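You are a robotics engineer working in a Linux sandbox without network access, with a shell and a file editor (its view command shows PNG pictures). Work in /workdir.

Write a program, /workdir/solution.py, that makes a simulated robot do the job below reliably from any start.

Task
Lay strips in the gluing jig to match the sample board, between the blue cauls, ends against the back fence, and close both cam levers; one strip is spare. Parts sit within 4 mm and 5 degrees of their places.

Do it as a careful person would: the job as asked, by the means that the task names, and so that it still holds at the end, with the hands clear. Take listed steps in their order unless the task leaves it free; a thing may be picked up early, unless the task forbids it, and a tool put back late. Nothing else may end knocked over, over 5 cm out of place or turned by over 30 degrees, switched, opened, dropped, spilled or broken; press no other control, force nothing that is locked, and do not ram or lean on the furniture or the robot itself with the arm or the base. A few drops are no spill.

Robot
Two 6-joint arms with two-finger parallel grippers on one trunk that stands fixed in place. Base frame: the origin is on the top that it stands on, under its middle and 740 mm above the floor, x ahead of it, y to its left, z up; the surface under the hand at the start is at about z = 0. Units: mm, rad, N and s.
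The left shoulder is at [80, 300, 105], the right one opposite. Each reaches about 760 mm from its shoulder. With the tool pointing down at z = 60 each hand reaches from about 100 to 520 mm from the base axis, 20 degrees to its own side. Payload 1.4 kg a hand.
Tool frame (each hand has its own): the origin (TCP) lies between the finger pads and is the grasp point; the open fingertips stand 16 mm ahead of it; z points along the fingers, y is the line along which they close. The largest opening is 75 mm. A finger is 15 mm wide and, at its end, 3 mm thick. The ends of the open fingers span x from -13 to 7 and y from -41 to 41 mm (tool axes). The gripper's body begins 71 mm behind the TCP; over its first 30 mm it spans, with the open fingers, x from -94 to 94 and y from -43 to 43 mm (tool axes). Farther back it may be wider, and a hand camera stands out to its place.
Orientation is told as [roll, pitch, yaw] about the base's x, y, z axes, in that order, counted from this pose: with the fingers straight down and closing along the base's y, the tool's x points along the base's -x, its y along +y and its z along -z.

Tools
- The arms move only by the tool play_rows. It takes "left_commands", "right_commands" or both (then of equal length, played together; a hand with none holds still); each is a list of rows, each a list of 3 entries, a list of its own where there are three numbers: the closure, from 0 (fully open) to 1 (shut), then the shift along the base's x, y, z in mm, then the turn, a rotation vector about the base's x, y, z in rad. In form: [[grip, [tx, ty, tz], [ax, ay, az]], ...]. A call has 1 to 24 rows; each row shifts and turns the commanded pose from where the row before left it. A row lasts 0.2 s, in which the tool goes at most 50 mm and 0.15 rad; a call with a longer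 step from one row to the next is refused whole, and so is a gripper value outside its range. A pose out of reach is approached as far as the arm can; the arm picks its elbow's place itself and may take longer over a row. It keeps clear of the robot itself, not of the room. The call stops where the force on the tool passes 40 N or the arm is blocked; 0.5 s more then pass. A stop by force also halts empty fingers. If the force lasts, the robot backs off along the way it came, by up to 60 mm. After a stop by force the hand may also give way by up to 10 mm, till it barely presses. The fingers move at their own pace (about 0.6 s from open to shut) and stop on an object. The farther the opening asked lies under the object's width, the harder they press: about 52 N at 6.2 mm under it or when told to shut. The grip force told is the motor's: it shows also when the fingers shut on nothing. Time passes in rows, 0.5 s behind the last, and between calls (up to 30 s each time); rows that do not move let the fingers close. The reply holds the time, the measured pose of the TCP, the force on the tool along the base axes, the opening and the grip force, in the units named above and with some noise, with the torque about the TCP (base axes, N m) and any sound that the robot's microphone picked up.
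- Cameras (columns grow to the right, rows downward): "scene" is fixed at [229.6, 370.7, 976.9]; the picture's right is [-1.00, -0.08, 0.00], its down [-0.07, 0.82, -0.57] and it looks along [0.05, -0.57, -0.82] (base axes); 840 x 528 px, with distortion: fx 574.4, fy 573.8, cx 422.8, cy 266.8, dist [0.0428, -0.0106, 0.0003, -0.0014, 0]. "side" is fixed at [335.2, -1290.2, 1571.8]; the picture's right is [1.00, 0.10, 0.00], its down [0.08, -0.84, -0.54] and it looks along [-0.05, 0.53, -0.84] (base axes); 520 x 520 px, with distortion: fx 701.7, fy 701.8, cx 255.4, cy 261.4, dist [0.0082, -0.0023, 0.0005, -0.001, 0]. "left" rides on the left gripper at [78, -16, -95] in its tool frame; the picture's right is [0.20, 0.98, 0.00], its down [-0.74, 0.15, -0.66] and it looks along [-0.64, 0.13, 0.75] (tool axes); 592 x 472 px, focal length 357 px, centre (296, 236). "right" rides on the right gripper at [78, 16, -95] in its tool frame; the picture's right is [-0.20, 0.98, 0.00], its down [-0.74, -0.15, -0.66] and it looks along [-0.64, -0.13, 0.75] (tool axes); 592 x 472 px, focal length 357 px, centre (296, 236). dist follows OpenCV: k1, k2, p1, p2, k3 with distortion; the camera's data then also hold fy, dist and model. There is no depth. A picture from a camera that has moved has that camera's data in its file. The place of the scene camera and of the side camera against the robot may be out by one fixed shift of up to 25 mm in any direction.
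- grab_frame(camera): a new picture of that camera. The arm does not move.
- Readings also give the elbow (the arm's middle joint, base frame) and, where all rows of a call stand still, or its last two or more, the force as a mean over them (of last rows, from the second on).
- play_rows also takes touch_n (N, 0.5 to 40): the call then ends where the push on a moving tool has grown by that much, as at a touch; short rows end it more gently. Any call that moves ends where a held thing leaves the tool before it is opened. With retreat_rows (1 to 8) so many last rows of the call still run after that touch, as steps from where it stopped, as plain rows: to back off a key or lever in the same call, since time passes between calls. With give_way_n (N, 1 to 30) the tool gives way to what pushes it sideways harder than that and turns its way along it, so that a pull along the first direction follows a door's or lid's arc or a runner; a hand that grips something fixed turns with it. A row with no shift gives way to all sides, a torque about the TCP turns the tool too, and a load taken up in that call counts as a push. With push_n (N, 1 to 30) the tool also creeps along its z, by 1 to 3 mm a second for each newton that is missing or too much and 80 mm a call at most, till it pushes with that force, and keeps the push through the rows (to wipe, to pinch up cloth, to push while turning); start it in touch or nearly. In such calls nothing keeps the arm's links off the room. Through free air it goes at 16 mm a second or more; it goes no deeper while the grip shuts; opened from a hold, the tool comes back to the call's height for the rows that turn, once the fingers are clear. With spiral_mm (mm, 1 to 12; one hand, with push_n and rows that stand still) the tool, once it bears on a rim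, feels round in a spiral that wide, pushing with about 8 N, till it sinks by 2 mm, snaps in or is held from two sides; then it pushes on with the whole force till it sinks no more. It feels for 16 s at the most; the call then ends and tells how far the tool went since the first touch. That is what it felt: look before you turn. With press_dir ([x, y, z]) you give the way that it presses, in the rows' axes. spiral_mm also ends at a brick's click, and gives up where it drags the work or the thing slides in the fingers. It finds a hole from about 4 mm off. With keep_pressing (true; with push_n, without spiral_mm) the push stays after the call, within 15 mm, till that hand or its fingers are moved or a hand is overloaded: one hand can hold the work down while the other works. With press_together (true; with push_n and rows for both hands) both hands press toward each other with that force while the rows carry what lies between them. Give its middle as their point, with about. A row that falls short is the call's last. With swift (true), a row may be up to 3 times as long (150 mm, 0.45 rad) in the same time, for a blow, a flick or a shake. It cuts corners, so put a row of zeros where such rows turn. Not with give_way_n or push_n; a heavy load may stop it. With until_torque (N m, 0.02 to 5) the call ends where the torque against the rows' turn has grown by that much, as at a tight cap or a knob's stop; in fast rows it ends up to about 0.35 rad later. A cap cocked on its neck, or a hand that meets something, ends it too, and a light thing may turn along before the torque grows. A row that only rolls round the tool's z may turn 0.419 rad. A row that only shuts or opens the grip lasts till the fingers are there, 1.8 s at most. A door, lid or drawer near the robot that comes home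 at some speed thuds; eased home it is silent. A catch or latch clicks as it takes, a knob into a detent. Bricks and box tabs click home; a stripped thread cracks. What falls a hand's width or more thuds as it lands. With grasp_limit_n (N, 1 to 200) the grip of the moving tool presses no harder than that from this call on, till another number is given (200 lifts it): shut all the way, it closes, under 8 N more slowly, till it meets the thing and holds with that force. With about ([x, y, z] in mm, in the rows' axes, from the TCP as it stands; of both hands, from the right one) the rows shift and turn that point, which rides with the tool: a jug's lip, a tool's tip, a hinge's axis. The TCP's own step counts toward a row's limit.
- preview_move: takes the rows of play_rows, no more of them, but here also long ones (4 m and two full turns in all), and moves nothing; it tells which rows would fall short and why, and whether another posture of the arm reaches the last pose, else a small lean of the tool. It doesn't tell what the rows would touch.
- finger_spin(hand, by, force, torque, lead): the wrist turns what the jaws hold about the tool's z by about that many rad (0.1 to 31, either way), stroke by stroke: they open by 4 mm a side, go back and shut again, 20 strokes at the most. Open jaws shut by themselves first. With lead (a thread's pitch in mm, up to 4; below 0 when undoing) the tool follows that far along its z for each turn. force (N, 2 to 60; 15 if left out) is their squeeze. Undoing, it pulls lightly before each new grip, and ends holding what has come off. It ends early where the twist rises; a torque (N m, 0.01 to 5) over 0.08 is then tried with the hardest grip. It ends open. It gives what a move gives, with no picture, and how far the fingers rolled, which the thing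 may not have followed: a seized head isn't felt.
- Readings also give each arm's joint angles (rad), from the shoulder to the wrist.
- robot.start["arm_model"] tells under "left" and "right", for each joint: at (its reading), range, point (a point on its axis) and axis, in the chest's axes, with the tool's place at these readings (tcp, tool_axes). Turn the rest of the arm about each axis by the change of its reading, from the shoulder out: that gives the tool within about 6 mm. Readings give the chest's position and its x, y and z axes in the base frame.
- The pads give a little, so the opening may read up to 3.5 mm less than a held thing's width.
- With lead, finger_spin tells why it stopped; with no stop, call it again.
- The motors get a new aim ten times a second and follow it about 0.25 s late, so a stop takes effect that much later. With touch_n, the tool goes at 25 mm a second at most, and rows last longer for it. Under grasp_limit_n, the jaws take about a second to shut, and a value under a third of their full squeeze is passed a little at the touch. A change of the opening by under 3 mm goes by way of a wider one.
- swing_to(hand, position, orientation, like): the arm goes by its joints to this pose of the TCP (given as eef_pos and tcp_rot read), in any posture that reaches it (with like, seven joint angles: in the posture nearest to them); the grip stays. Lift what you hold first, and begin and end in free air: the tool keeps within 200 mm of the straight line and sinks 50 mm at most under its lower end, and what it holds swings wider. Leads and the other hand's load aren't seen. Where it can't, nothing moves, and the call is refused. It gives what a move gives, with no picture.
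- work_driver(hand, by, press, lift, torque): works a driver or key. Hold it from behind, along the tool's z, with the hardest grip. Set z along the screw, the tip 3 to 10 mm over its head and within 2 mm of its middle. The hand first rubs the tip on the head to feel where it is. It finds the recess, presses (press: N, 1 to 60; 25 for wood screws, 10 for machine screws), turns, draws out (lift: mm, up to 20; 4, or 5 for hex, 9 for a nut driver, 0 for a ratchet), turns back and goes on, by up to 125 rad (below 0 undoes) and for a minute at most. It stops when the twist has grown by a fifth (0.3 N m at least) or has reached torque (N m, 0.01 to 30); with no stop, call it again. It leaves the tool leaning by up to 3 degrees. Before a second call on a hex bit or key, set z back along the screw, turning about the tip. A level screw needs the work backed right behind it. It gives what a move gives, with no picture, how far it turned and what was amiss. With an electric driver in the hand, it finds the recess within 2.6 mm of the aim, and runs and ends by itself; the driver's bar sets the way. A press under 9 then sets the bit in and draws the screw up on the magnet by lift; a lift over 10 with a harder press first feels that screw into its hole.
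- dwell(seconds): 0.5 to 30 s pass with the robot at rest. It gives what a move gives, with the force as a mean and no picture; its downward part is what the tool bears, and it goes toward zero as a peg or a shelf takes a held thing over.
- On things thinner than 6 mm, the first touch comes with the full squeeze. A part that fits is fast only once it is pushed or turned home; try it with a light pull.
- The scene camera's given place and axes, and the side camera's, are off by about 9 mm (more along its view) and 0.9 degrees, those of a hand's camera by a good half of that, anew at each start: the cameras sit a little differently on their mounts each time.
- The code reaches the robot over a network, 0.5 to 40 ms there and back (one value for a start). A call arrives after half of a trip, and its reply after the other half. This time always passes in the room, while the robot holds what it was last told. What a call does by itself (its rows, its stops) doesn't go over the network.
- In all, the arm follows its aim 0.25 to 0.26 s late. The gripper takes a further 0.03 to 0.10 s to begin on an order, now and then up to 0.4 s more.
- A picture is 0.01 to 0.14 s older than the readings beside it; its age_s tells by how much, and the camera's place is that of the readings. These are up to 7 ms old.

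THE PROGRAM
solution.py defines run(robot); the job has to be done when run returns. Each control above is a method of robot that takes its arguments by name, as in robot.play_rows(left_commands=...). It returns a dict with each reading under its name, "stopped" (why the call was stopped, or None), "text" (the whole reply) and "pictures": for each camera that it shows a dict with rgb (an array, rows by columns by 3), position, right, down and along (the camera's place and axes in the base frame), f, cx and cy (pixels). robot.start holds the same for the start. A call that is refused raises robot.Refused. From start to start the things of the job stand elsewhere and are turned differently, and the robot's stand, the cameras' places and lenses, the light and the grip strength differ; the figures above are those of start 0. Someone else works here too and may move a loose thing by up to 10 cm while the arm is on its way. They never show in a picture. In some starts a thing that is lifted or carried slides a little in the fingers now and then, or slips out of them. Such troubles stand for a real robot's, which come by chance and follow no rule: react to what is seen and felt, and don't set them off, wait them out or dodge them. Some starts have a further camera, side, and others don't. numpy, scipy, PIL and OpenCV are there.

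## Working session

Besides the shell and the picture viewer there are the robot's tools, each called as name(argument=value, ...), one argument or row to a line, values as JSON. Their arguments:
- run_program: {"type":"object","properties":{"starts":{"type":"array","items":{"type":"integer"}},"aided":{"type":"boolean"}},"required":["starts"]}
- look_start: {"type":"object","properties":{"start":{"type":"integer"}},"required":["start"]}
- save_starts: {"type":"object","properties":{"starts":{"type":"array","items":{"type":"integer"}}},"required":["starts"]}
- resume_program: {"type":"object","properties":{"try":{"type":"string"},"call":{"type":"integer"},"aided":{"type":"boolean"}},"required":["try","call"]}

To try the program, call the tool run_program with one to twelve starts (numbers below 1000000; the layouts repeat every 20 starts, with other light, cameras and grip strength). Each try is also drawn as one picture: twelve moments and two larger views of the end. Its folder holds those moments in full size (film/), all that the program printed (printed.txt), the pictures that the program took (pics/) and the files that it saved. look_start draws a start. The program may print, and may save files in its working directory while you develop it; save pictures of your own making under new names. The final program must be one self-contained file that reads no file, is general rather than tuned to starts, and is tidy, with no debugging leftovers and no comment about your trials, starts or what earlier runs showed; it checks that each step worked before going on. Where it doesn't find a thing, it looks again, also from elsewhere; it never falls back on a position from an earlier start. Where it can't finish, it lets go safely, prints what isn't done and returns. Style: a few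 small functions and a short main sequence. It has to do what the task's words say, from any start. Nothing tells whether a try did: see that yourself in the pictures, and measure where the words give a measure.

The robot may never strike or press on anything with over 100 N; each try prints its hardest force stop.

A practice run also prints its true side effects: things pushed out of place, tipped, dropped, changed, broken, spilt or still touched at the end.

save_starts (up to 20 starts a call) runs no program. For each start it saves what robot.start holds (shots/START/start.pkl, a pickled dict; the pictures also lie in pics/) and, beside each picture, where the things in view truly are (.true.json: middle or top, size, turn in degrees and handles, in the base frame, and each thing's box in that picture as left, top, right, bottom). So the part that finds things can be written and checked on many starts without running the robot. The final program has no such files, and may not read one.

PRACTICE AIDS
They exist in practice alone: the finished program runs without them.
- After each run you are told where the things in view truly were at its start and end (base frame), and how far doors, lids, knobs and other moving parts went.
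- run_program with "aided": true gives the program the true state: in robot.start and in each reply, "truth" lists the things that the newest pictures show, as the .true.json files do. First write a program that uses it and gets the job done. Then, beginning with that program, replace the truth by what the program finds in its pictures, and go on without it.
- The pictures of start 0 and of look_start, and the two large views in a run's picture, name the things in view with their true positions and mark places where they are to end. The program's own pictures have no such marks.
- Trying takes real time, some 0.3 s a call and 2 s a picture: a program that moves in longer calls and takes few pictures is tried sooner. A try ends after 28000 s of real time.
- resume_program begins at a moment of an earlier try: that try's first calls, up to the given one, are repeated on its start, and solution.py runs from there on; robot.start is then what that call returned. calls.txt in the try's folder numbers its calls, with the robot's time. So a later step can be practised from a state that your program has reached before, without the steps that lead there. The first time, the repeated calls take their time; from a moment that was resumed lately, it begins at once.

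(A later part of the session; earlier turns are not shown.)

```bash
cd /workdir/dev; cat see.py; cat t22.py; cat t24.py; cat harness.py; cat drops.py; cat build.py; cat steps.py
```

```text
import re
from collections import Counter
from functools import cache
from itertools import product

import cv2
import numpy as np
from scipy.spatial import ConvexHull
from scipy.spatial.transform import Rotation

DEG = np.pi / 180

# Colour classes. Each look of a class (lit, shaded, glaring) is a mean and a spread of
# (log R/G, log G/B, log brightness), counted from the colour of the table.
TABLE, PLATE, PALE, BROWN, RED, BLUE, DARK = range(7)
LOOKS = [
    (TABLE, (0, 0, 0), (.04, .055, .25)), (TABLE, (0, .08, -.8), (.055, .1, .45)),
    (PLATE, (.08, -.05, .6), (.035, .045, .3)), (PLATE, (.11, -.02, .1), (.035, .05, .3)),
    (PALE, (.15, .1, .6), (.045, .07, .27)), (PALE, (.19, .18, .2), (.04, .08, .3)), (PALE, (.25, .36, -.1), (.05, .15, .38)),
    (BROWN, (.44, .33, -.35), (.08, .14, .3)), (BROWN, (.49, .64, -1), (.1, .2, .38)),
    (BROWN, (.28, .04, .05), (.08, .08, .32)), (BROWN, (.57, .52, -.05), (.065, .2, .28)), (BROWN, (.61, .9, -.45), (.07, .17, .4)),
    (RED, (1, .55, -.8), (.13, .28, .5)), (RED, (.84, .22, -.2), (.1, .13, .28)), (RED, (.55, 0, .1), (.14, .08, .3)),
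    (BLUE, (-.7, -.55, -.4), (.33, .13, .55)), (BLUE, (-.18, -.35, .4), (.14, .1, .3)),
    (DARK, (.08, -.1, -1), (.08, .11, .45)),
]


def turn(vector):
    return cv2.Rodrigues(np.asarray(vector, float))[0]


def turn_of(matrix):
    return Rotation.from_matrix(matrix[:3, :3]).as_rotvec()


def frame(place, axes=np.eye(3)):
    pose = np.eye(4)
    pose[:3, :3], pose[:3, 3] = axes, place
    return pose


def flat(x, y, yaw=0.0, z=0.0):
    return frame([x, y, z], turn([0, 0, yaw]))


def twist(six):
    return frame(six[:3], turn(six[3:]))


def twists(sixes):
    poses = np.tile(np.eye(4), (len(sixes), 1, 1))
    poses[:, :3, :3], poses[:, :3, 3] = Rotation.from_rotvec(sixes[:, 3:]).as_matrix(), sixes[:, :3]
    return poses


def carry(pose, points):
    return np.asarray(points) @ pose[:3, :3].T + pose[:3, 3]


def heading(pose):
    return np.arctan2(pose[1, 0], pose[0, 0])


inv = np.linalg.inv
norm = np.linalg.norm


class Shape:
    """A convex solid: its face planes and closely spaced points on its edges."""

    def __init__(self, colour, corners):
        self.colour, self.corners = colour, np.array(corners, float)
        hull = ConvexHull(self.corners)
        self.planes = np.unique(hull.equations.round(5), axis=0)
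        edges = []
        for i, others in enumerate(hull.neighbors):
            for k, j in enumerate(others):
                one, two = hull.equations[i, :3], hull.equations[j, :3]
                if i < j and one @ two < .9999:
                    a, b = self.corners[np.delete(hull.simplices[i], k)]
                    n = int(norm(b - a) / 1.5) + 1
                    at = a + np.outer((np.arange(n) + .5) / n, b - a)
                    rest = np.r_[(b - a) / norm(b - a), one, two, norm(b - a) / n]
                    edges.append(np.c_[at, np.tile(rest, (n, 1))])
        self.edges = np.vstack(edges)


def box(colour, xs, ys, zs):
    return Shape(colour, [(x, y, z) for x in xs for y in ys for z in zs])


def drum(colour, x, y, radius, zs):
    return Shape(colour, [(x + radius * np.cos(a), y + radius * np.sin(a), z)
                          for a in np.arange(24) * 15 * DEG for z in zs])


class Body:
    """A rigid thing, placed against its parent, with the covariance of that place."""

    def __init__(self, name, shapes, pose, parent=None):
        self.name, self.shapes, self.pose, self.parent = name, shapes, pose, parent
        self.doubt = np.zeros((6, 6))

    def loosen(self, mm=(0, 0, 0), degrees=(0, 0, 0)):
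        self.doubt = self.doubt + np.diag(np.r_[mm, np.multiply(degrees, DEG)] ** 2)
        return self

    def world(self):
        return self.pose if self.parent is None else self.parent.world() @ self.pose

    def frozen(self):
        return Body(self.name, self.shapes, self.world())

    def rides_on(self, other):
        return self is other or (self.parent is not None and self.parent.rides_on(other))


class Solids:
    """Bodies frozen where they are now, to measure distances to."""

    def __init__(self, bodies):
        planes = [shape.planes @ inv(body.world()) for body in bodies for shape in body.shapes]
        self.planes, self.starts = np.vstack(planes), np.cumsum([0, *map(len, planes[:-1])])

    def clearance(self, points):
        return np.maximum.reduceat(self.planes[:, :3] @ points.T + self.planes[:, 3:], self.starts).min()


class View:
    """One picture, freed of distortion, with the body that stands for its camera."""

    def __init__(self, picture, camera):
        rgb, self.f, self.camera = picture["rgb"], picture["f"], camera
        self.centre = np.array([picture["cx"], picture["cy"]]) - .5
        if "dist" in picture:
            ideal = np.array([[self.f, 0, self.centre[0]], [0, self.f, self.centre[1]], [0, 0, 1]])
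            real = ideal.copy()
            real[1, 1] = picture["fy"]
            rgb = cv2.undistort(rgb, real, np.array(picture["dist"], float), None, ideal)
        self.rgb = cv2.GaussianBlur(rgb.astype(np.float32), (0, 0), .6)
        self.size = np.array(rgb.shape[1::-1])
        r, g, b = cv2.split(np.log(self.rgb + 12))
        self.raw_tone = cv2.merge([r - g, g - b, (r + g + b) / 3])

    def project(self, points):
        """Pixels of points in the base frame; far outside the picture if behind the camera."""
        seen = carry(inv(self.camera.world()), points)
        depth = seen[..., 2:]
        return np.where(depth > 5, self.f * seen[..., :2] / np.maximum(depth, 5) + self.centre, -1e4)

    def inside(self, pixels, border=4):
        return np.all((pixels > border) & (pixels < self.size - 1 - border), axis=-1)

    def rays(self, pixels):
        return np.c_[(pixels - self.centre) / self.f, np.ones(len(pixels))] @ self.camera.world()[:3, :3].T

    def cast(self, pixels, bodies):
        """What each pixel shows: its depth, the body's index (-1 for the table) and the colour."""
        eye, rays = self.camera.world()[:3, 3], self.rays(pixels)
        depth = -eye[2] / np.minimum(rays[:, 2], -1e-3)
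        owner, colour = np.full(len(rays), -1), np.full(len(rays), TABLE)
        for index, body in enumerate(bodies):
            pose = body.world()
            for shape in body.shapes:
                corners = self.project(carry(pose, shape.corners))
                near = np.arange(len(rays))
                if corners.max() < -9e3:
                    continue
                if corners.min() > -9e3:
                    near = near[np.all((pixels >= corners.min(0)) & (pixels <= corners.max(0)), 1)]
                slope = rays[near] @ pose[:3, :3] @ shape.planes[:, :3].T + 1e-12
                meet = -(shape.planes @ inv(pose) @ np.r_[eye, 1]) / slope
                enter = np.where(slope < 0, meet, 0).max(1)
                hit = (enter > 0) & (enter < np.where(slope > 0, meet, 1e9).min(1)) & (enter < depth[near])
                depth[near[hit]], owner[near[hit]], colour[near[hit]] = enter[hit], index, shape.colour
        return depth, owner, colour

    def backdrop(self, bodies):
        """Maps of the depth, the body and the colour that every third pixel should show."""
        pixels = np.mgrid[1:self.size[1]:3, 1:self.size[0]:3][::-1].transpose(1, 2, 0)
        return [values.reshape(pixels.shape[:2]) for values in self.cast(pixels.reshape(-1, 2), bodies)]

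    def classify(self, bodies):
        """Balance the picture on table and jig plate, and give each pixel its class odds."""
        pixels = np.mgrid[4:self.size[0] - 4:8, 4:self.size[1] - 4:8].reshape(2, -1).T
        depth, _, colour = self.cast(pixels, bodies)
        ground = self.camera.world()[:3, 3] + self.rays(pixels) * depth[:, None]
        tone = self.raw_tone[pixels[:, 1], pixels[:, 0]]
        usable = (abs(ground[:, 0] - 350) < 300) & (abs(ground[:, 1]) < 750)
        table = usable & (colour == TABLE) & (abs(tone[:, 0] + .04) < .14) & (abs(tone[:, 1] - .08) < .2)
        table &= (tone[:, 2] > 3.8) & (tone[:, 2] < 5.3)
        plate = (colour == PLATE) & (abs(tone[:, 0]) < .2) & (abs(tone[:, 1]) < .2) & (tone[:, 2] > 4.6)
        votes = np.r_[tone[table], tone[plate] - LOOKS[2][1], np.tile([-.04, .09, 4.55], (20, 1))]
        self.tone = self.raw_tone - np.median(votes, 0).astype(np.float32)
        odds = np.zeros((DARK + 1, *self.tone.shape[:2]), np.float32)
        for colour, mean, spread in LOOKS:
            off = cv2.transform(self.tone, np.c_[np.diag(1 / np.array(spread)), -np.divide(mean, spread)])
            np.maximum(odds[colour], (1 + cv2.transform(off * off, np.full((1, 3), 1 / 8))) ** -5, out=odds[colour])
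        self.odds = odds / (odds.sum(0) + .004)

    def allow_glare(self, bodies):
        """Count white as pale wood away from the jig's plate: in glare, maple looks like it."""
        plate = cv2.dilate((self.backdrop(bodies)[2] == PLATE).astype(np.uint8), np.ones((13, 13)))
        self.odds[PALE] += self.odds[PLATE] * (1 - cv2.resize(plate, tuple(self.size)))

    def tone_at(self, points):
        """The middle tone of the picture at these points of the base frame."""
        pixels = self.project(points)
        x, y = pixels[self.inside(pixels)].round().astype(int).T
        return np.median(self.tone[y, x], 0) if len(x) else np.zeros(3)

    def odds_at(self, colours, pixels, odds=None):
        x, y = (np.clip(pixels[..., i] + .5, 0, self.size[i] - 1).astype(int) for i in (0, 1))
        return (self.odds if odds is None else odds)[colours, y, x]


class Outline:
    """The edge points of the bodies that a view should show, and the colours on their two sides."""

    def __init__(self, view, bodies, spacing=5.0):
        eye, rows = view.camera.world()[:3, 3], []
        for index, body in enumerate(bodies):
            pose = body.world()
            edges = np.vstack([shape.edges for shape in body.shapes])
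            sight = carry(inv(pose), eye) - edges[:, :3]
            one, two = (np.sum(edges[:, k:k + 3] * sight, 1) > 0 for k in (6, 9))
            sharp = np.sum(edges[:, 6:9] * edges[:, 9:12], 1) < .5
            edges = edges[(one != two) | (one & two & sharp)]
            points = carry(pose, edges[:, :3])
            pixels = view.project(points)
            step = view.project(points + edges[:, 3:6] @ pose[:3, :3].T * edges[:, 12:]) - pixels
            length = norm(step, axis=1) * view.inside(pixels)
            keep = np.diff(np.cumsum(np.minimum(length, spacing)) // spacing, prepend=0) > 0
            rows.append(np.c_[points, pixels, step[:, ::-1] * [-1, 1] / (length[:, None] + 1e-9),
                              np.full(len(points), index)][keep])
        rows = np.vstack(rows)
        depth = carry(inv(view.camera.world()), rows[:, :3])[:, 2]
        sides = [view.cast(rows[:, 3:5] + k * rows[:, 5:7], bodies) for k in (-2, 2)]
        shown = view.cast(rows[:, 3:5], bodies)[0] > depth - 1.5
        shown &= (sides[0][1] == rows[:, 7]) | (sides[1][1] == rows[:, 7])
        shown &= (sides[0][2] != DARK) | (sides[1][2] != DARK)
        rows = rows[shown]
        self.points, self.pixels, self.normals = rows[:, :3], rows[:, 3:5], rows[:, 5:7]
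        self.owner = rows[:, 7].astype(int)
        self.colours = [side[2][shown] for side in sides]
        self.view, self.bodies, self.found = view, bodies, np.zeros(len(rows))

    def support(self, *bodies, where=True):
        """How many edge points of these bodies are in view, and the share of them that a fit found."""
        found = self.found[np.isin(self.owner, [self.bodies.index(body) for body in bodies]) & where]
        return len(found), found.sum() / max(len(found), 1)

    def merit(self, body):
        count, share = self.support(body)
        return count * (share - .5)

    def motion(self, mover):
        """How the pixels move with a small twist of the mover: points by 2 by 6."""
        sign = np.array([body.rides_on(mover) for body in self.bodies])[self.owner] * 1.0
        sign -= self.view.camera.rides_on(mover)
        pose, camera = mover.world(), self.view.camera.world()
        axes = pose[:3, :3].T
        spin = np.cross(axes, (self.points - pose[:3, 3])[:, None])
        moves = np.concatenate([np.broadcast_to(axes, spin.shape), spin], 1) @ camera[:3, :3]
        seen = carry(inv(camera), self.points)[:, None]
        shift = (moves[..., :2] - seen[..., :2] / seen[..., 2:] * moves[..., 2:]) * self.view.f / seen[..., 2:]
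        return shift.transpose(0, 2, 1) * sign[:, None, None]

    def edges_near(self, reach):
        """Offsets along each normal, and how well an edge of the expected colours shows there."""
        offsets = np.arange(-reach - 1, reach + 1.1, .5)
        line = self.pixels[:, None] + offsets[:, None] * self.normals[:, None]
        along = self.normals[:, None, ::-1] * [1.3, -1.3]
        profile = sum(cv2.remap(self.view.rgb, (line + k * along).astype(np.float32), None, cv2.INTER_LINEAR,
                                borderMode=cv2.BORDER_REPLICATE) for k in (-1, 0, 1)) / 3
        step = profile[:, 3:] - profile[:, :-3]
        grey = step.mean(2, keepdims=True)
        size = np.sqrt(grey[..., 0] ** 2 + 3 * np.sum((step - grey) ** 2, 2))
        before, size, after = size[:, :-2], size[:, 1:-1], size[:, 2:]
        peak = (size > before) & (size >= after)
        offsets = offsets[2:-3] + .25 + peak * .25 * (after - before) / np.maximum(2 * size - before - after, 1e-6)
        level = profile[:, 2:-3].mean(2) + 25
        merit = peak * np.clip((size / level - .035) / .12, 0, 1)
        line = self.pixels[:, None] + offsets[..., None] * self.normals[:, None]
        for k, colours in zip((-2.5, 2.5), self.colours):
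            merit = merit * (.25 + .75 * np.sqrt(self.view.odds_at(colours[:, None], line + k * self.normals[:, None])))
        return offsets, merit


def climb(merit, start):
    """The best of ever closer random tries; merit(tries, stage) is weighed against a unit normal about zero."""
    rng = np.random.default_rng(0)
    mean, spread, best = start, 1.4 * np.eye(len(start)), start
    for stage, count in enumerate((1500, 500, 400, 300, 300)):
        tries = np.r_[[best], mean + rng.normal(size=(count, len(start))) @ spread.T]
        elite = tries[np.argsort(.5 * np.sum(tries ** 2, 1) - merit(tries, stage))[:25]]
        best, mean = elite[0], (elite[0] + elite.mean(0)) / 2
        spread = np.linalg.cholesky(np.cov(elite.T) * 1.5 + 1e-4 * np.eye(len(start)))
    return best


def match_colours(outline, motion, start):
    """The step of one mover that best lays the outline's colours on the picture's."""
    use = np.flatnonzero((outline.colours[0] != outline.colours[1]) & (np.abs(motion).sum((1, 2)) > 0))
    use = use[::len(use) // 400 + 1]

    def merit(tries, stage):
        at = outline.pixels[use] + np.einsum("nik,tk->tni", motion[use], tries - start, optimize=True)
        one, two = (outline.view.odds_at(colours[use], at + way * max(6 - stage, 2.5) * outline.normals[use])
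                    for way, colours in zip((-1, 1), outline.colours))
        return (one + two + 2 * one * two).sum(1) * 20 / max(len(use), 60)

    return climb(merit, start) if len(use) > 7 else start


def fit(view, bodies, movers):
    """Move the movers, within their doubt, till the bodies' edges lie on the picture's; give the outline."""
    roots = []
    for mover in movers:
        size, axes = np.linalg.eigh(mover.doubt)
        roots.append(axes[:, size > 1e-9] * np.sqrt(size[size > 1e-9]))
    spans = np.split(np.arange(sum(root.shape[1] for root in roots)), np.cumsum([r.shape[1] for r in roots])[:-1])
    starts, state = [mover.pose for mover in movers], np.zeros(spans[-1][-1] + 1)

    def settle():
        for mover, start, root, span in zip(movers, starts, roots, spans):
            mover.pose = start @ twist(root @ state[span])
        return Outline(view, bodies)

    outline = settle()
    for mover, root, span in zip(movers, roots, spans):
        motion = outline.motion(mover) @ root
        if np.abs(motion).max(initial=0) > 3:
            state[span] = match_colours(outline, motion, state[span])
            outline = settle()
    for widths in ((4, 3, 3, 2), (2, 2, 1.5, 1), (1, 1, .8)):
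        outline = settle()
        if len(outline.owner) < 5:
            return outline
        slope = np.hstack([np.einsum("ni,nik->nk", outline.normals, outline.motion(mover) @ root)
                           for mover, root in zip(movers, roots)])
        offsets, merit = outline.edges_near(3 * widths[0])
        base = state.copy()
        for width in widths:
            miss = offsets - (slope @ (state - base))[:, None]
            weight = merit * np.exp(-.5 * (miss / width) ** 2)
            total = weight.sum(1)
            outline.found = total / (total + .1)
            miss = (weight * miss).sum(1) / (total + 1e-9)
            weighted = slope.T * outline.found / (2 + width ** 2)
            firmness = weighted @ slope + np.eye(len(state))
            state += np.linalg.solve(firmness, weighted @ miss - state)
    for mover, start, root, span in zip(movers, starts, roots, spans):
        mover.pose = start @ twist(root @ state[span])
        mover.doubt = root @ inv(firmness)[np.ix_(span, span)] @ root.T
    return outline
import pickle
from main import *
np.set_printoptions(precision=1,suppress=True,linewidth=170)
class R: pass
r=R(); r.start=pickle.load(open('/workdir/shots/6/start.pkl','rb'))
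b=Bench(r); b.jig,*b.levers=make_jig(flat(288,134)); b.sample=make_sample(b.jig)
b.parts=[Part('caul',flat(552,27,97*DEG,20))]
a=b.arms[1]; b.working=a
pose=flat(629,-18,191*DEG,15)
ob=b.obstacles(a,None,30); pts=hand_points(75)
for h in (125,200):
  for lean in (-12,5,22,35):
    v=pose@flat(0,0,np.pi)@hand_pose([0,0,0],lean=lean*DEG)@frame([64,0,-h]); q,ok=a.solve(v)
    print(h,lean,v[:3,3],ok,np.degrees(q),a.pose(q)[:3,3],round(ob.clearance(carry(v,pts))))
print(np.degrees(a.limits))
import pickle,time
from main import *
np.set_printoptions(precision=1,suppress=True,linewidth=170)
class R: pass
r=R(); r.start=pickle.load(open('/workdir/shots/6/start.pkl','rb'))
for piv in ((288,-416),(288,-366),(288,-316),(288,-266),(238,-366),(188,-416),(288,134),(238,184)):
    b=Bench(r); b.jig,*b.levers=make_jig(flat(*piv)); arm=b.arms[piv[1]<0]
    for l in b.levers:
        pivot=b.jig.pose@frame(l.pose[:3,3]); out=[]
        for angles in (np.linspace(LEVER_OPEN,LEVER_SHUT-9*DEG,9),):
            out+=['%.1f'%b.strain(arm,[pivot@flat(0,0,at)@frame([LEVER_LENGTH, 0, 76], turn([0, -tilt * DEG, 0]))@hand_pose([0,0,0],yaw*DEG) for at in angles]) for tilt in (0,8) for yaw in (130,100,160,70,40)]
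        print(piv,l.pose[0,3],*out)
t=time.time()
for k in range(100): arm.solve(hand_pose([300+k*4,300,50]))
print(time.time()-t)
"""dev harness: logs steps, overlays, est-vs-truth (truth is never used for control)"""
from rec import *
import sys, traceback, functools
ORDER=['caul','wide walnut','maple','padauk','maple','cherry','maple','padauk','maple','wide walnut','caul']
class H: pass
def log(*a):
    H.f.write(f"[{H.robot.n} {H.clock():.0f}s] "+' '.join(str(x) for x in a)+'\n'); H.f.flush()
def kind(n): return [k for k in KINDS if k in n][0]
def note_truth(tr):
    if not tr: return
    for t in tr:
        if 'pivot' in t: H.lev[t['name']]=t
    H.tr=tr
def X(b):
    "true base frame -> my frame"
    piv=H.lev['near cam lever']['pivot']; return b.jig.pose@inv(flat(*piv[:2]))
def compare(b):
    tr=H.robot.last.get('truth') if H.robot.last else None
    if not tr or not b.jig: return ''
    note_truth(tr)
    if 'near cam lever' not in H.lev: return ''
    T=[t for t in tr if 'size' in t and 'sample' not in t['name']]; out=[]; miss=[]; x=X(b); used=set()
    for t in T:
        c=carry(x,t['centre']); tp=x@flat(*t['centre'][:2],(t['yaw']+90)*DEG,t['centre'][2])
        if not b.parts: break
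        p=min(b.parts,key=lambda p:norm(p.world()[:3,3]-c)); l=inv(tp)@p.world(); e=np.r_[l[:3,3],(heading(l)/DEG+90)%180-90]
        if norm(e[:3])>40: miss.append(f"{kind(t['name'])[:6]}{np.round(t['centre']).astype(int).tolist()}".replace(' ','')); continue
        bad=abs(e[0])>4 or abs(e[1])>3 or abs(e[2])>3 or abs(e[3])>2 or p.name!=kind(t['name']) or t.get('tilt',0)>3
        bad=bad and (p.seated or norm(e[:3])>8 or p.name!=kind(t['name']) or t.get('tilt',0)>3)
        if bad or p.parent is not None or p is H.cur: out.append(f"{'*' if p is H.cur else ''}{kind(t['name'])}{'' if p.name==kind(t['name']) else '!='+p.name}{np.round(e,1).tolist()}"+(f" tilt{t['tilt']}/{np.arccos(min(1,abs(p.world()[2,1 if p.on_side else 2])))/DEG:.0f}" if t.get('tilt',0)>1 or p.askew or p.on_side else ''))
    lv=[round(t['now']) for t in H.lev.values()]; new=[m for m in miss if m not in H.miss]; H.miss+=new
    return '; '.join(out).replace(', ',',')+(' lev '+str(lv) if any(lv) else '')+(' MISS '+' '.join(new) if new else '')
def wrap(mod,name,desc):
    f=getattr(mod,name)
    def g(*a,**k):
        log('>',name,desc(*a,**k)); return f(*a,**k)
    setattr(mod,name,g)
def where(b,p): return f"{p.name} {np.round(p.world()[:3,3]).astype(int).tolist()} {heading(p.world())/DEG:.0f}"
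def cur(p): H.cur=p; return p
def install():
    if getattr(M,'_inst',0): return
    M._inst=1
    init=Bench.__init__
    def __init__(s,r): init(s,r); H.bench=s
    Bench.__init__=__init__
    for nm in ('look','survey'):
        def mk(nm,f):
            def g(s,a,*r,**k):
                p=a.pose() if nm=='look' else None; n0=list(s.parts); t=time.process_time(); v=f(s,a,*r,**k); t=time.process_time()-t; H.k+=1; H.view=v
                if v is None: log(nm,'None'); return v
                if nm=='look': pic=H.robot.last['pictures'][a.side]; v.snap=(cv2.imencode('.png',pic['rgb'][:405])[1],{k:pic[k] for k in('f','cx','cy')},v.camera.pose,v.fingers.pose,float(a.read('width')))
                cv2.imwrite(f'o{H.k:03}.jpg',draw(v,s.bodies()+([v.fingers] if nm=='look' else [])),[1,88])
                d=np.round(between(p,a.pose())*[1,1,1,57,57,57],1).tolist() if nm=='look' else a
                sup=np.round(v.outline.support(*v.outline.bodies[:-1]),2).tolist() if nm=='look' else ''
                log(f"{nm} o{H.k:03} {t:.1f}s",d,sup,*[f"-({where(s,q)})" for q in n0 if q not in s.parts],*[f"+({where(s,q)})" for q in s.parts if q not in n0],'|',compare(s)); return v
            return g
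        setattr(Bench,nm,mk(nm,getattr(Bench,nm)))
    wrap(M,'pick',lambda b,a,p,*r:a.side+' '+where(b,cur(p)))
    wrap(M,'stroke',lambda b,a,p,t,sh:a.side+' '+where(b,cur(p))+str(np.round(sh))+' at '+str(np.round((inv(p.pose)@t@frame([0,0,13.5]))[:3,3]))+' z %.2f'%t[2,2])
    for nm in ('push_sideways',):
        if hasattr(M,nm): wrap(M,nm,lambda b,a,p,s,*r:cur(p).name+' '+str(np.round(offset(p,s),1)))
    for nm in ('lay','swing_step','recover','set_aside','hand_over','hunt','work_free'):
        if hasattr(M,nm): wrap(M,nm,lambda *r,**k:'')
    rl=M.relocate
    def relocate(v,b,p,*a,**k):
        o=p.pose; r=rl(v,b,p,*a,**k)
        if r: log('RELOC',p.name,np.round(between(o,p.pose)*[1,1,1,57,57,57]))
        return r
    M.relocate=relocate
    fs=M.find_stray
    def find_stray(vs,b,name,g):
        t=time.process_time(); p,seen=fs(vs,b,name,g); t=time.process_time()-t; H.cur=p
        H.bench.parts.append(p); c=compare(H.bench); H.bench.parts.remove(p)
        log('STRAY %.1fs'%t,where(b,p),'side' if p.on_side else '',np.round(p.pose[2,:3],2).tolist(),'seen',seen,'|',c)
        cv2.imwrite(f'o{H.k:03}s.jpg',draw(vs[-1],b+[p,vs[-1].fingers]),[1,88])
        pickle.dump(([v.snap for v in vs],[(x.name,x.world(),getattr(x,'on_side',0)) for x in b],name,g,H.robot.last.get('truth'),X(H.bench) if H.lev else None),open(f's{H.k:03}.pkl','wb'))
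        return p,seen
    M.find_stray=find_stray
    rlv=M.read_lever
    def read_lever(v,b,l):
        r=rlv(v,b,l); log('LEVER',r,'%.0f'%(lever_angle(l)/DEG),'%d %.2f'%fit(v,b,[l.loosen(degrees=(0,0,.1))]).support(l)); return r
    M.read_lever=read_lever
    rs=M.read_sample
    def read_sample(v,b):
        r=rs(v,b); log('SAMPLE %.0f'%r[0],r[1]==ORDER[1:-1]); return r
    M.read_sample=read_sample
    pg=M.approach
    def approach(b,a,p,g):
        H.cur=p; r=pg(b,a,p,g); l=inv(p.pose)@r; v=H.view
        log('GRASP back %.0f lean %.0f roll %.0f open %.0f j3 %.0f'%(-l[0,3],np.arcsin(l[0,2])/DEG,np.arcsin(l[1,2])/DEG,a.opening-p.width,a.solve(r)[0][2]/DEG),p.name,round(v.outline.support(p)[1],2),'fill %.2f'%cover(v,v.outline.bodies,p,[p.colour])[0]); return r
    M.approach=approach
    def pr(*a): log('PRINT',*a); H.prints.append(' '.join(map(str,a)))
    M.print=pr
def verdict(robot):
    T=[]
    for c in H.bench.fixed_cameras:
        tr=robot.grab_frame(camera=c).get('truth'); note_truth(tr)
        for t in tr or []:
            if 'size' in t and all(norm(np.subtract(t['centre'],u['centre']))>1 for u in T): T.append(t)
    if not T: return
    piv=H.lev['near cam lever']['pivot']; y=piv[1]+276; out=[]; ok=True
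    for n in ORDER:
        w=KINDS[n][1]; c=np.array([piv[0]+52,y-w/2,12+KINDS[n][2]/2]); y-=w
        t=min([t for t in T if n in t['name']] or T,key=lambda t:norm(c-t['centre'])); e=t['centre']-c; a=t['yaw']%180-90
        out.append(f"{e[0]:.0f},{e[1]:.0f}"+(f",z{e[2]:.0f}" if abs(e[2])>1 else '')+(f",a{a:.0f}" if a else '')); ok&=norm(e)<4 and abs(a)<5
    lv=[round(t['now']) for t in H.lev.values()]
    print('VERDICT','OK' if ok and min(lv)>90 else 'FAIL',*out,lv)
def run(robot,main=None):
    install(); H.robot=robot=Rec(robot); H.f=open('log.txt','w'); H.k=0; H.lev={}; H.cur=None; H.prints=[]; H.miss=[]
    H.clock=lambda:next((r['clock'] for _,_,r in robot.log[::-1] if 'clock' in r),0)
    note_truth(robot.start.get('truth')); t=time.time()
    try: (main or M.run)(robot)
    except Exception: s=traceback.format_exc(); log(s); print(s[-500:])
    print(' / '.join(H.prints)[-400:]); print(f'{robot.n} calls {H.clock():.0f}s real {time.time()-t:.0f}s')
    pickle.dump(robot.log,open('log.pkl','wb')); verdict(robot)
"""dev: stages drops (opens the fingers at a random moment of a carry) to practise the recovery"""
import harness
from harness import *
rng=np.random.default_rng(int(time.time()*1000)%100000+os.getpid())
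S=dict(left=None,count=0,next=True)
def run(robot):
    play=Arm.play
    def staged(s,aims,**k):
        if s.held is not None and S['left'] is not None and s.opening==0 and len(aims)>0:
            poses=[s.chain(a)[0][:3,3] for a in [s.aim,*aims]]
            if S['left']>=len(aims): S['left']-=len(aims)
            else:
                n=S['left']; S['left']=None
                if n: play(s,aims[:n])
                log('DROP',s.held.name,np.round(s.held.world()[:3,3]).tolist())
                s.opening=s.held.width+12; play(s,aims[n:n+2]); s.sync(); s.opening=0
                raise Setback('staged drop')
        play(s,aims,**k)
    Arm.play=staged
    pk=M.pick
    def pick(b,a,p,g):
        pk(b,a,p,g); S['count']+=1
        if S['count']%3==0 and S['count']<20: S['left']=int(rng.integers(3,26))
    M.pick=pick
    lg=M.let_go
    def let_go(*a): S['left']=None; lg(*a)
    M.let_go=let_go
    harness.run(robot)
import sys,os
D='/workdir/dev/'
src=''.join(open(D+f).read() for f in ('see.py','models.py','arm.py','bench.py','skills.py') if os.path.exists(D+f))
open(D+'main.py','w').write(src)
if len(sys.argv)>1 and sys.argv[1]=='final': open('/workdir/solution.py','w').write(src)
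else: open('/workdir/solution.py','w').write("import os,sys\nos.environ['OMP_NUM_THREADS']=os.environ['OPENBLAS_NUM_THREADS']='1'\nsys.path.insert(0,'/workdir/dev')\nfrom %s import run\n"%(sys.argv[1] if len(sys.argv)>1 else 'harness'))
print(src.count('\n'),'lines')
import sys,re
a,b=(int(sys.argv[2]),int(sys.argv[3])) if len(sys.argv)>3 else (0,9999)
full=len(sys.argv)>4
for l in open(f'/workdir/runs/{sys.argv[1]}/log.txt'):
    m=re.match(r'\[(\d+) \d+s\] (.*)',l)
    if not m or not a<=int(m[1])<=b: continue
    t=m[2].replace('narrow walnut','nw').replace('wide walnut','ww').replace(', ',',').replace('the commanded pose is now the measured one','')
    if t.startswith(('look','survey')):
        if full: print(m[1],re.sub(r' \d+\.\ds \[.*?\]','',t,count=1)[:200])
        elif '+(' in t or '-(' in t: print(m[1],t[:9],*re.findall(r'[+-]\(.*?\)',t))
    elif full or not t.startswith(('GRASP','> lay','> recover','> push')): print(m[1],t[:230])
```

```bash
cd /workdir/dev; python3 steps.py 027_start249 | cut -c1-170 | head -220
```

```text
12 survey o0 +(padauk [402,-513,11] 98) +(padauk [437,108,11] 91) +(caul [469,-540,20] 92) +(ww [387,111,11] 86) +(maple [518,-48,11] 99) +(maple [582,-537,11] 81) +(nw [
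16 SAMPLE 61 True
16 > pick right caul [275,112,20] 82
49 > pick right ww [177,-498,11] 82
89 > pick right maple [277,-553,11] 75
100 DROP maple [360.0,-287.0,121.0]
102 PRINT setback: staged drop
103 > hunt 
105 STRAY 3.9s maple [309,-297,57] 85 side [-0.34,-0.03,0.94] seen 1 | *maple[9.5,7.0,37.4,-48.1] tilt90/88 lev [1,0]
107 STRAY 7.5s maple [321,-299,20] 92 side [-0.0,0.0,1.0] seen 2 | *maple[-0.3,-0.2,0.0,-40.8] tilt90/90 lev [1,0]
107 > pick right maple [321,-299,20] 92
118 > hand_over 
132 PRINT setback: the maple isn't where it was
133 > hand_over 
148 > set_aside 
149 survey o0 +(ww [415,101,11] 91)
162 > hunt 
175 > pick right maple [259,117,11] -76
220 > pick right padauk [401,-513,11] 98
233 DROP padauk [375.0,-259.0,111.0]
235 PRINT setback: staged drop
236 > hunt 
238 STRAY 4.8s padauk [372,-250,20] 142 side [0.0,-0.0,1.0] seen 1 | *padauk[0.1,-0.4,0.0,-22.1] tilt90/90; maple[-1.2,0.0,0.0,0.0] tilt180/0 lev [1,0]
240 STRAY 11.7s padauk [373,-250,20] 142 side [-0.0,-0.0,1.0] seen 2 | *padauk[-0.5,-0.2,0.0,-22.5] tilt90/90; maple[-1.2,0.0,0.0,0.0] tilt180/0 lev [1,0]
240 > pick right padauk [373,-250,20] 142
249 > hand_over 
255 LEVER False -80 81 0.19
263 > set_aside 
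273 > pick right padauk [259,120,11] -75
309 > pick right maple [333,130,11] 93
311 look o073 -(ww [413,122,11] 90)
323 DROP maple [347.0,92.0,76.0]
325 PRINT setback: staged drop
326 > hunt 
328 STRAY 3.9s maple [347,93,11] 82  [0.0,0.0,1.0] seen 1 | *maple[2.1,0.8,0.0,-0.1]; padauk[1.5,-0.0,0.0,0.0] tilt180/0; maple[-1.3,0.0,0.0,0.0] tilt180/0 lev [1,0]
330 STRAY 8.6s maple [345,94,11] 82  [0.0,0.0,1.0] seen 2 | *maple[3.3,2.2,0.0,-0.2]; padauk[1.5,-0.0,0.0,0.0] tilt180/0; maple[-1.3,0.0,0.0,0.0] tilt180/0 lev [1,0]
330 > pick right maple [345,94,11] 82
364 > pick right cherry [175,20,11] 84
397 > pick right maple [515,-47,11] 99
407 DROP maple [499.0,-75.0,70.0]
409 PRINT setback: staged drop
411 > hunt 
415 STRAY 6.5s maple [497,-78,8] 90 side [-0.0,0.0,1.0] seen 2 | padauk[1.6,-0.0,0.0,0.0] tilt180/0; *maple[2.0,0.6,0.0,87.1] tilt90/90; maple[-1.5,0.0,0.0,0.0] tilt180/0
415 > pick left maple [497,-78,8] 90
421 RELOC maple [-84.  -9.   0.   0.   0.  -1.]
421 look o098 -(maple [507,-161,8] 89)
421 PRINT setback: the maple isn't where it was
422 > hunt 
425 STRAY 3.8s maple [506,-133,8] 90 side [0.0,-0.0,1.0] seen 1 | padauk[1.6,-0.0,0.0,0.0] tilt180/0; *maple[1.1,-2.3,0.0,5.1] tilt90/90; maple[-1.5,0.0,0.0,0.0] tilt180/
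427 STRAY 3.4s maple [507,-133,8] 90 side [-0.0,-0.0,1.0] seen 2 | padauk[1.6,-0.0,0.0,0.0] tilt180/0; *maple[0.6,-1.6,0.0,5.0] tilt90/90; maple[-1.5,0.0,0.0,0.0] tilt180
427 > pick right maple [578,-533,11] 82
466 > pick right padauk [436,111,11] 91
470 RELOC padauk [-33.   0.   0.   0.   0.   0.]
480 RELOC padauk [39.  0.  0. -0.  1.  0.]
505 > pick right maple [506,-132,8] 91
517 > hand_over 
518 DROP maple [486.0,-108.0,75.0]
520 PRINT setback: staged drop
521 > hunt 
523 STRAY 2.9s maple [472,-108,34] 79 side [-0.0,-0.0,1.0] seen 1 | padauk[2.0,-0.0,0.0,0.0] tilt180/0; maple[-2.1,0.0,0.0,0.0] tilt180/0 lev [1,0]
525 STRAY 7.9s maple [513,-113,8] 80 side [-0.0,-0.0,1.0] seen 2 | padauk[2.0,-0.0,0.0,0.0] tilt180/0; *maple[0.9,-1.6,0.0,21.7] tilt90/90; maple[-2.1,0.0,0.0,0.0] tilt18
525 > pick left maple [513,-113,8] 80
540 > hand_over 
574 > pick right ww [386,114,11] 86
584 PRINT setback: the right arm: stopped in row 8 (right hand): the held thing left the tool; 
586 > hunt 
588 STRAY 3.4s ww [384,110,11] 85  [0.0,0.0,1.0] seen 1 | padauk[2.0,-0.0,0.0,0.0] tilt180/0; maple[-1.1,0.0,0.0,0.0] tilt180/0; maple[-2.2,0.0,0.0,0.0] tilt180/0; *ww[-0
590 STRAY 7.9s ww [383,109,11] 86  [0.0,0.0,1.0] seen 2 | padauk[2.0,-0.0,0.0,0.0] tilt180/0; maple[-1.1,0.0,0.0,0.0] tilt180/0; maple[-2.2,0.0,0.0,0.0] tilt180/0; *ww[-1
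590 > pick right ww [383,109,11] 86
626 > pick right caul [473,-542,20] 91
640 DROP caul [342.0,-309.0,127.0]
642 PRINT setback: staged drop
643 > hunt 
645 STRAY 4.6s caul [331,-271,40] 4  [-0.08,-0.68,0.73] seen 1 | padauk[2.7,-0.0,0.0,0.0] tilt180/0; maple[-1.1,0.0,0.0,0.0] tilt180/0; maple[-1.8,0.0,0.0,0.0] tilt180/0;
647 STRAY 8.5s caul [328,-268,32] 1 side [-0.0,0.78,0.63] seen 2 | padauk[2.7,-0.0,0.0,0.0] tilt180/0; maple[-1.1,0.0,0.0,0.0] tilt180/0; maple[-1.8,0.0,0.0,0.0] tilt180/
647 > work_free 
647 > stroke right caul [328,-268,32] 1[-62.  -1.   0.] at [113.  -0.   2.] z -1.00
663 > hunt 
665 STRAY 4.6s caul [274,-281,48] 5 side [-0.14,0.6,0.79] seen 1 | padauk[2.7,-0.0,0.0,0.0] tilt180/0; maple[-1.1,0.0,0.0,0.0] tilt180/0; maple[-1.8,0.0,0.0,0.0] tilt180/
665 PRINT setback: there is no room to look from
686 > hunt 
689 STRAY 3.5s caul [262,-275,31] 1 side [-0.0,0.64,0.77] seen 1 | padauk[2.7,-0.0,0.0,0.0] tilt180/0; maple[-1.1,0.0,0.0,0.0] tilt180/0; maple[-1.8,0.0,0.0,0.0] tilt180/
689 PRINT setback: there is no room to look from
711 > hunt 
714 STRAY 4.4s caul [262,-275,31] 1 side [-0.01,0.64,0.77] seen 1 | padauk[2.7,-0.0,0.0,0.0] tilt180/0; maple[-1.1,0.0,0.0,0.0] tilt180/0; maple[-1.8,0.0,0.0,0.0] tilt180
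714 PRINT setback: there is no room to look from
736 > hunt 
739 STRAY 4.2s caul [262,-275,31] 1 side [-0.01,0.65,0.76] seen 1 | padauk[2.7,-0.0,0.0,0.0] tilt180/0; maple[-1.1,0.0,0.0,0.0] tilt180/0; maple[-1.8,0.0,0.0,0.0] tilt180
739 PRINT setback: there is no room to look from
761 > hunt 
764 STRAY 5.6s caul [262,-275,31] 1 side [-0.01,0.64,0.77] seen 1 | padauk[2.7,-0.0,0.0,0.0] tilt180/0; maple[-1.1,0.0,0.0,0.0] tilt180/0; maple[-1.8,0.0,0.0,0.0] tilt180
764 PRINT setback: there is no room to look from
786 > hunt 
789 STRAY 3.8s caul [262,-275,31] 1 side [-0.01,0.64,0.77] seen 1 | padauk[2.7,-0.0,0.0,0.0] tilt180/0; maple[-1.1,0.0,0.0,0.0] tilt180/0; maple[-1.8,0.0,0.0,0.0] tilt180
789 PRINT setback: there is no room to look from
811 > hunt 
814 STRAY 3.8s caul [262,-275,31] 1 side [-0.01,0.64,0.77] seen 1 | padauk[2.7,-0.0,0.0,0.0] tilt180/0; maple[-1.1,0.0,0.0,0.0] tilt180/0; maple[-1.8,0.0,0.0,0.0] tilt180
814 PRINT setback: there is no room to look from
836 > hunt 
839 STRAY 5.0s caul [262,-275,31] 1 side [-0.01,0.64,0.77] seen 1 | padauk[2.7,-0.0,0.0,0.0] tilt180/0; maple[-1.1,0.0,0.0,0.0] tilt180/0; maple[-1.8,0.0,0.0,0.0] tilt180
839 PRINT setback: there is no room to look from
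861 > hunt 
864 STRAY 4.2s caul [262,-275,31] 1 side [-0.01,0.64,0.77] seen 1 | padauk[2.7,-0.0,0.0,0.0] tilt180/0; maple[-1.1,0.0,0.0,0.0] tilt180/0; maple[-1.8,0.0,0.0,0.0] tilt180
864 PRINT setback: there is no room to look from
886 > hunt 
889 STRAY 3.9s caul [262,-275,31] 1 side [-0.01,0.64,0.77] seen 1 | padauk[2.7,-0.0,0.0,0.0] tilt180/0; maple[-1.1,0.0,0.0,0.0] tilt180/0; maple[-1.8,0.0,0.0,0.0] tilt180
889 PRINT setback: there is no room to look from
911 > hunt 
914 STRAY 5.6s caul [262,-275,31] 1 side [-0.01,0.64,0.76] seen 1 | padauk[2.7,-0.0,0.0,0.0] tilt180/0; maple[-1.1,0.0,0.0,0.0] tilt180/0; maple[-1.8,0.0,0.0,0.0] tilt180
914 PRINT setback: there is no room to look from
936 > hunt 
939 STRAY 5.9s caul [262,-275,31] 1 side [-0.0,0.64,0.76] seen 1 | padauk[2.7,-0.0,0.0,0.0] tilt180/0; maple[-1.1,0.0,0.0,0.0] tilt180/0; maple[-1.8,0.0,0.0,0.0] tilt180/
939 PRINT setback: there is no room to look from
961 > hunt 
964 STRAY 5.1s caul [276,-264,54] 1  [0.0,0.0,1.0] seen 0 | padauk[2.7,-0.0,0.0,0.0] tilt180/0; maple[-1.1,0.0,0.0,0.0] tilt180/0; maple[-1.8,0.0,0.0,0.0] tilt180/0; *cau
966 STRAY 9.2s caul [262,-274,32] 1 side [-0.0,0.66,0.75] seen 2 | padauk[2.7,-0.0,0.0,0.0] tilt180/0; maple[-1.1,0.0,0.0,0.0] tilt180/0; maple[-1.8,0.0,0.0,0.0] tilt180/
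966 > pick right caul [262,-274,32] 1
976 PRINT setback: the fingers met something on their way down to the caul
977 > pick right caul [261,-270,27] 1
987 > hand_over 
991 RELOC caul [  1.  30.  -8.  -1.  -5. -20.]
1008 > set_aside 
1021 > pick right caul [197,40,20] 0
1057 > swing_step 
1057 PRINT setback: there is no room to look from
1057 > swing_step 
1057 PRINT setback: there is no room to look from
1057 > swing_step 
1057 PRINT setback: there is no room to look from
1057 > swing_step 
1057 PRINT setback: there is no room to look from
1057 > swing_step 
1057 PRINT setback: there is no room to look from
1057 > swing_step 
1057 PRINT setback: there is no room to look from
1057 PRINT not done: the levers aren't both shut
```

```bash
cd /workdir/dev; python3 steps.py 027_start244 | cut -c1-170 | tail -70; ls /workdir/runs/027_start244 | head -20; cat /workdir/runs/027_start244/printed.txt
```

```text
12 survey o0 +(padauk [452,61,11] 96) +(padauk [383,-571,11] 86) +(maple [307,120,11] 82) +(ww [387,72,11] 97) +(ww [166,-522,11] 100) +(nw [334,-577,11] 91) +(maple [242
13 survey o0 +(maple [546,154,11] 79)
16 SAMPLE 126 True
16 > pick right caul [228,46,20] 71
46 > pick right ww [166,-522,11] 100
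80 > pick right maple [243,-590,11] 94
92 DROP maple [337.0,-386.0,116.0]
94 PRINT setback: staged drop
95 > hunt 
97 STRAY 4.4s maple [311,-348,62] 90  [-0.35,-0.04,0.94] seen 0 | 
99 STRAY 6.3s maple [320,-373,20] 94 side [-0.0,-0.0,1.0] seen 2 | *maple[0.6,-0.1,0.0,-54.6] tilt90/90
99 > pick right maple [320,-373,20] 94
110 > hand_over 
134 > set_aside 
148 > pick right maple [197,86,11] -90
183 > pick right padauk [383,-572,11] 86
198 DROP padauk [327.0,-180.0,75.0]
200 PRINT setback: staged drop
202 > hunt 
204 STRAY 4.8s padauk [324,-180,23] -0  [0.0,0.0,1.0] seen 1 | *padauk[0.8,-0.4,0.0,-0.2]; maple[-1.0,0.0,0.0,0.0] tilt180/0
206 STRAY 9.4s padauk [324,-180,23] -0  [0.0,0.0,1.0] seen 2 | *padauk[0.6,-0.4,0.0,-0.1]; maple[-1.0,0.0,0.0,0.0] tilt180/0
215 RELOC padauk [-14.   0.   0.   0.   0.  -0.]
215 > stroke right padauk [323,-164,23] -0[41. -0.  0.] at [ 0.  0. 11.] z -1.00
233 > pick right maple [307,120,11] 82
271 > pick right cherry [127,9,11] 92
303 > pick right maple [582,-472,11] 100
314 DROP maple [346.0,-297.0,148.0]
316 PRINT setback: staged drop
317 > hunt 
319 STRAY 4.9s maple [338,-278,20] 20 side [0.0,0.0,1.0] seen 1 | maple[-1.2,0.0,0.0,0.0] tilt180/0; *maple[1.2,-0.7,0.0,0.2] tilt90/90
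321 STRAY 10.5s maple [339,-278,20] 20 side [-0.0,-0.0,1.0] seen 2 | maple[-1.2,0.0,0.0,0.0] tilt180/0; *maple[0.5,-0.7,0.0,0.3] tilt90/90
321 > pick right maple [339,-278,20] 20
330 > hand_over 
343 > set_aside 
344 PRINT not done: there is no free place for the maple
345 > set_aside 
346 PRINT not done: there is no free place for the maple
calls.txt
film
film.png
log.pkl
log.txt
o001.jpg
o002.jpg
o003.jpg
o004.jpg
o005.jpg
o006.jpg
o007.jpg
o008.jpg
o009.jpg
o010.jpg
o011.jpg
o012.jpg
o013.jpg
o014.jpg
o015.jpg
setback: staged drop / setback: staged drop / setback: staged drop / not done: there is no free place for the maple / not done: there is no free place for the maple
346 calls 743s real 1384s
VERDICT FAIL 0,0 0,0 0,0 0,0 0,0 0,0 0,50 0,82 0,82 0,160 0,210 [0, 0]
```

```bash
cd /workdir/dev; ls /workdir/runs/027_start244 | tail -20; python3 steps.py 027_start244 325 346 f | cut -c1-400; grep -m1 'survey o0' /workdir/runs/027_start244/log.txt | cut -c1-900
```

```text
o069.jpg
o069s.jpg
o070.jpg
o071.jpg
o072.jpg
o073.jpg
o074.jpg
o075.jpg
o076.jpg
o077.jpg
o078.jpg
pics
printed.txt
s023.pkl
s024.pkl
s046.pkl
s047.pkl
s068.pkl
s069.pkl
solution.py
325 look o071 [980.0,0.76] | maple[-1.2,0.0,0.0,0.0] tilt180/0; *maple[-4.8,-0.4,0.0,0.5] tilt90/90
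325 GRASP back -0 lean 0 roll 0 open 28 j3 108 maple 0.8 fill 0.89
330 look o072 [1010.0,0.79] | maple[-1.2,0.0,0.0,0.0] tilt180/0; *maple[-0.3,-5.6,-0.7,-85.8] tilt90/90
330 > hand_over 
332 look o073 [713.0,0.84] | maple[-1.2,0.0,0.0,0.0] tilt180/0; *maple[1.0,-0.4,1.6,1.8] tilt46/47
334 look o074 [1265.0,0.75] | maple[-1.2,0.0,0.0,0.0] tilt180/0; *maple[-0.2,-1.7,-2.1,2.1] tilt46/47
336 look o075 [1212.0,0.77] | maple[-1.2,0.0,0.0,0.0] tilt180/0; *maple[-0.6,-2.8,-3.2,3.3] tilt46/47
336 GRASP back 40 lean 0 roll -0 open 28 j3 109 maple 0.65 fill 0.76
343 look o076 [1217.0,0.78] | maple[-1.2,0.0,0.0,0.0] tilt180/0; *maple[-2.0,0.9,1.5,1.5] tilt46/46
343 > set_aside 
344 survey o077 2.6s scene  | maple[-1.2,0.0,0.0,0.0] tilt180/0; *maple[-1.0,0.9,1.5,1.5] tilt46/46
344 PRINT not done: there is no free place for the maple
345 > set_aside 
346 survey o078 2.9s scene  | maple[-1.2,0.0,0.0,0.0] tilt180/0; *maple[-1.0,0.9,2.5,1.5] tilt46/46
346 PRINT not done: there is no free place for the maple
[12 18s] survey o002 10.9s scene  +(padauk [452, 61, 11] 96) +(padauk [383, -571, 11] 86) +(maple [307, 120, 11] 82) +(wide walnut [387, 72, 11] 97) +(wide walnut [166, -522, 11] 100) +(narrow walnut [334, -577, 11] 91) +(maple [242, -592, 11] 93) +(maple [585, -475, 11] 99) +(caul [228, 46, 20] 71) +(caul [433, -595, 20] 89) +(cherry [129, 7, 11] 92) |  MISS maple[547,153,11]
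```

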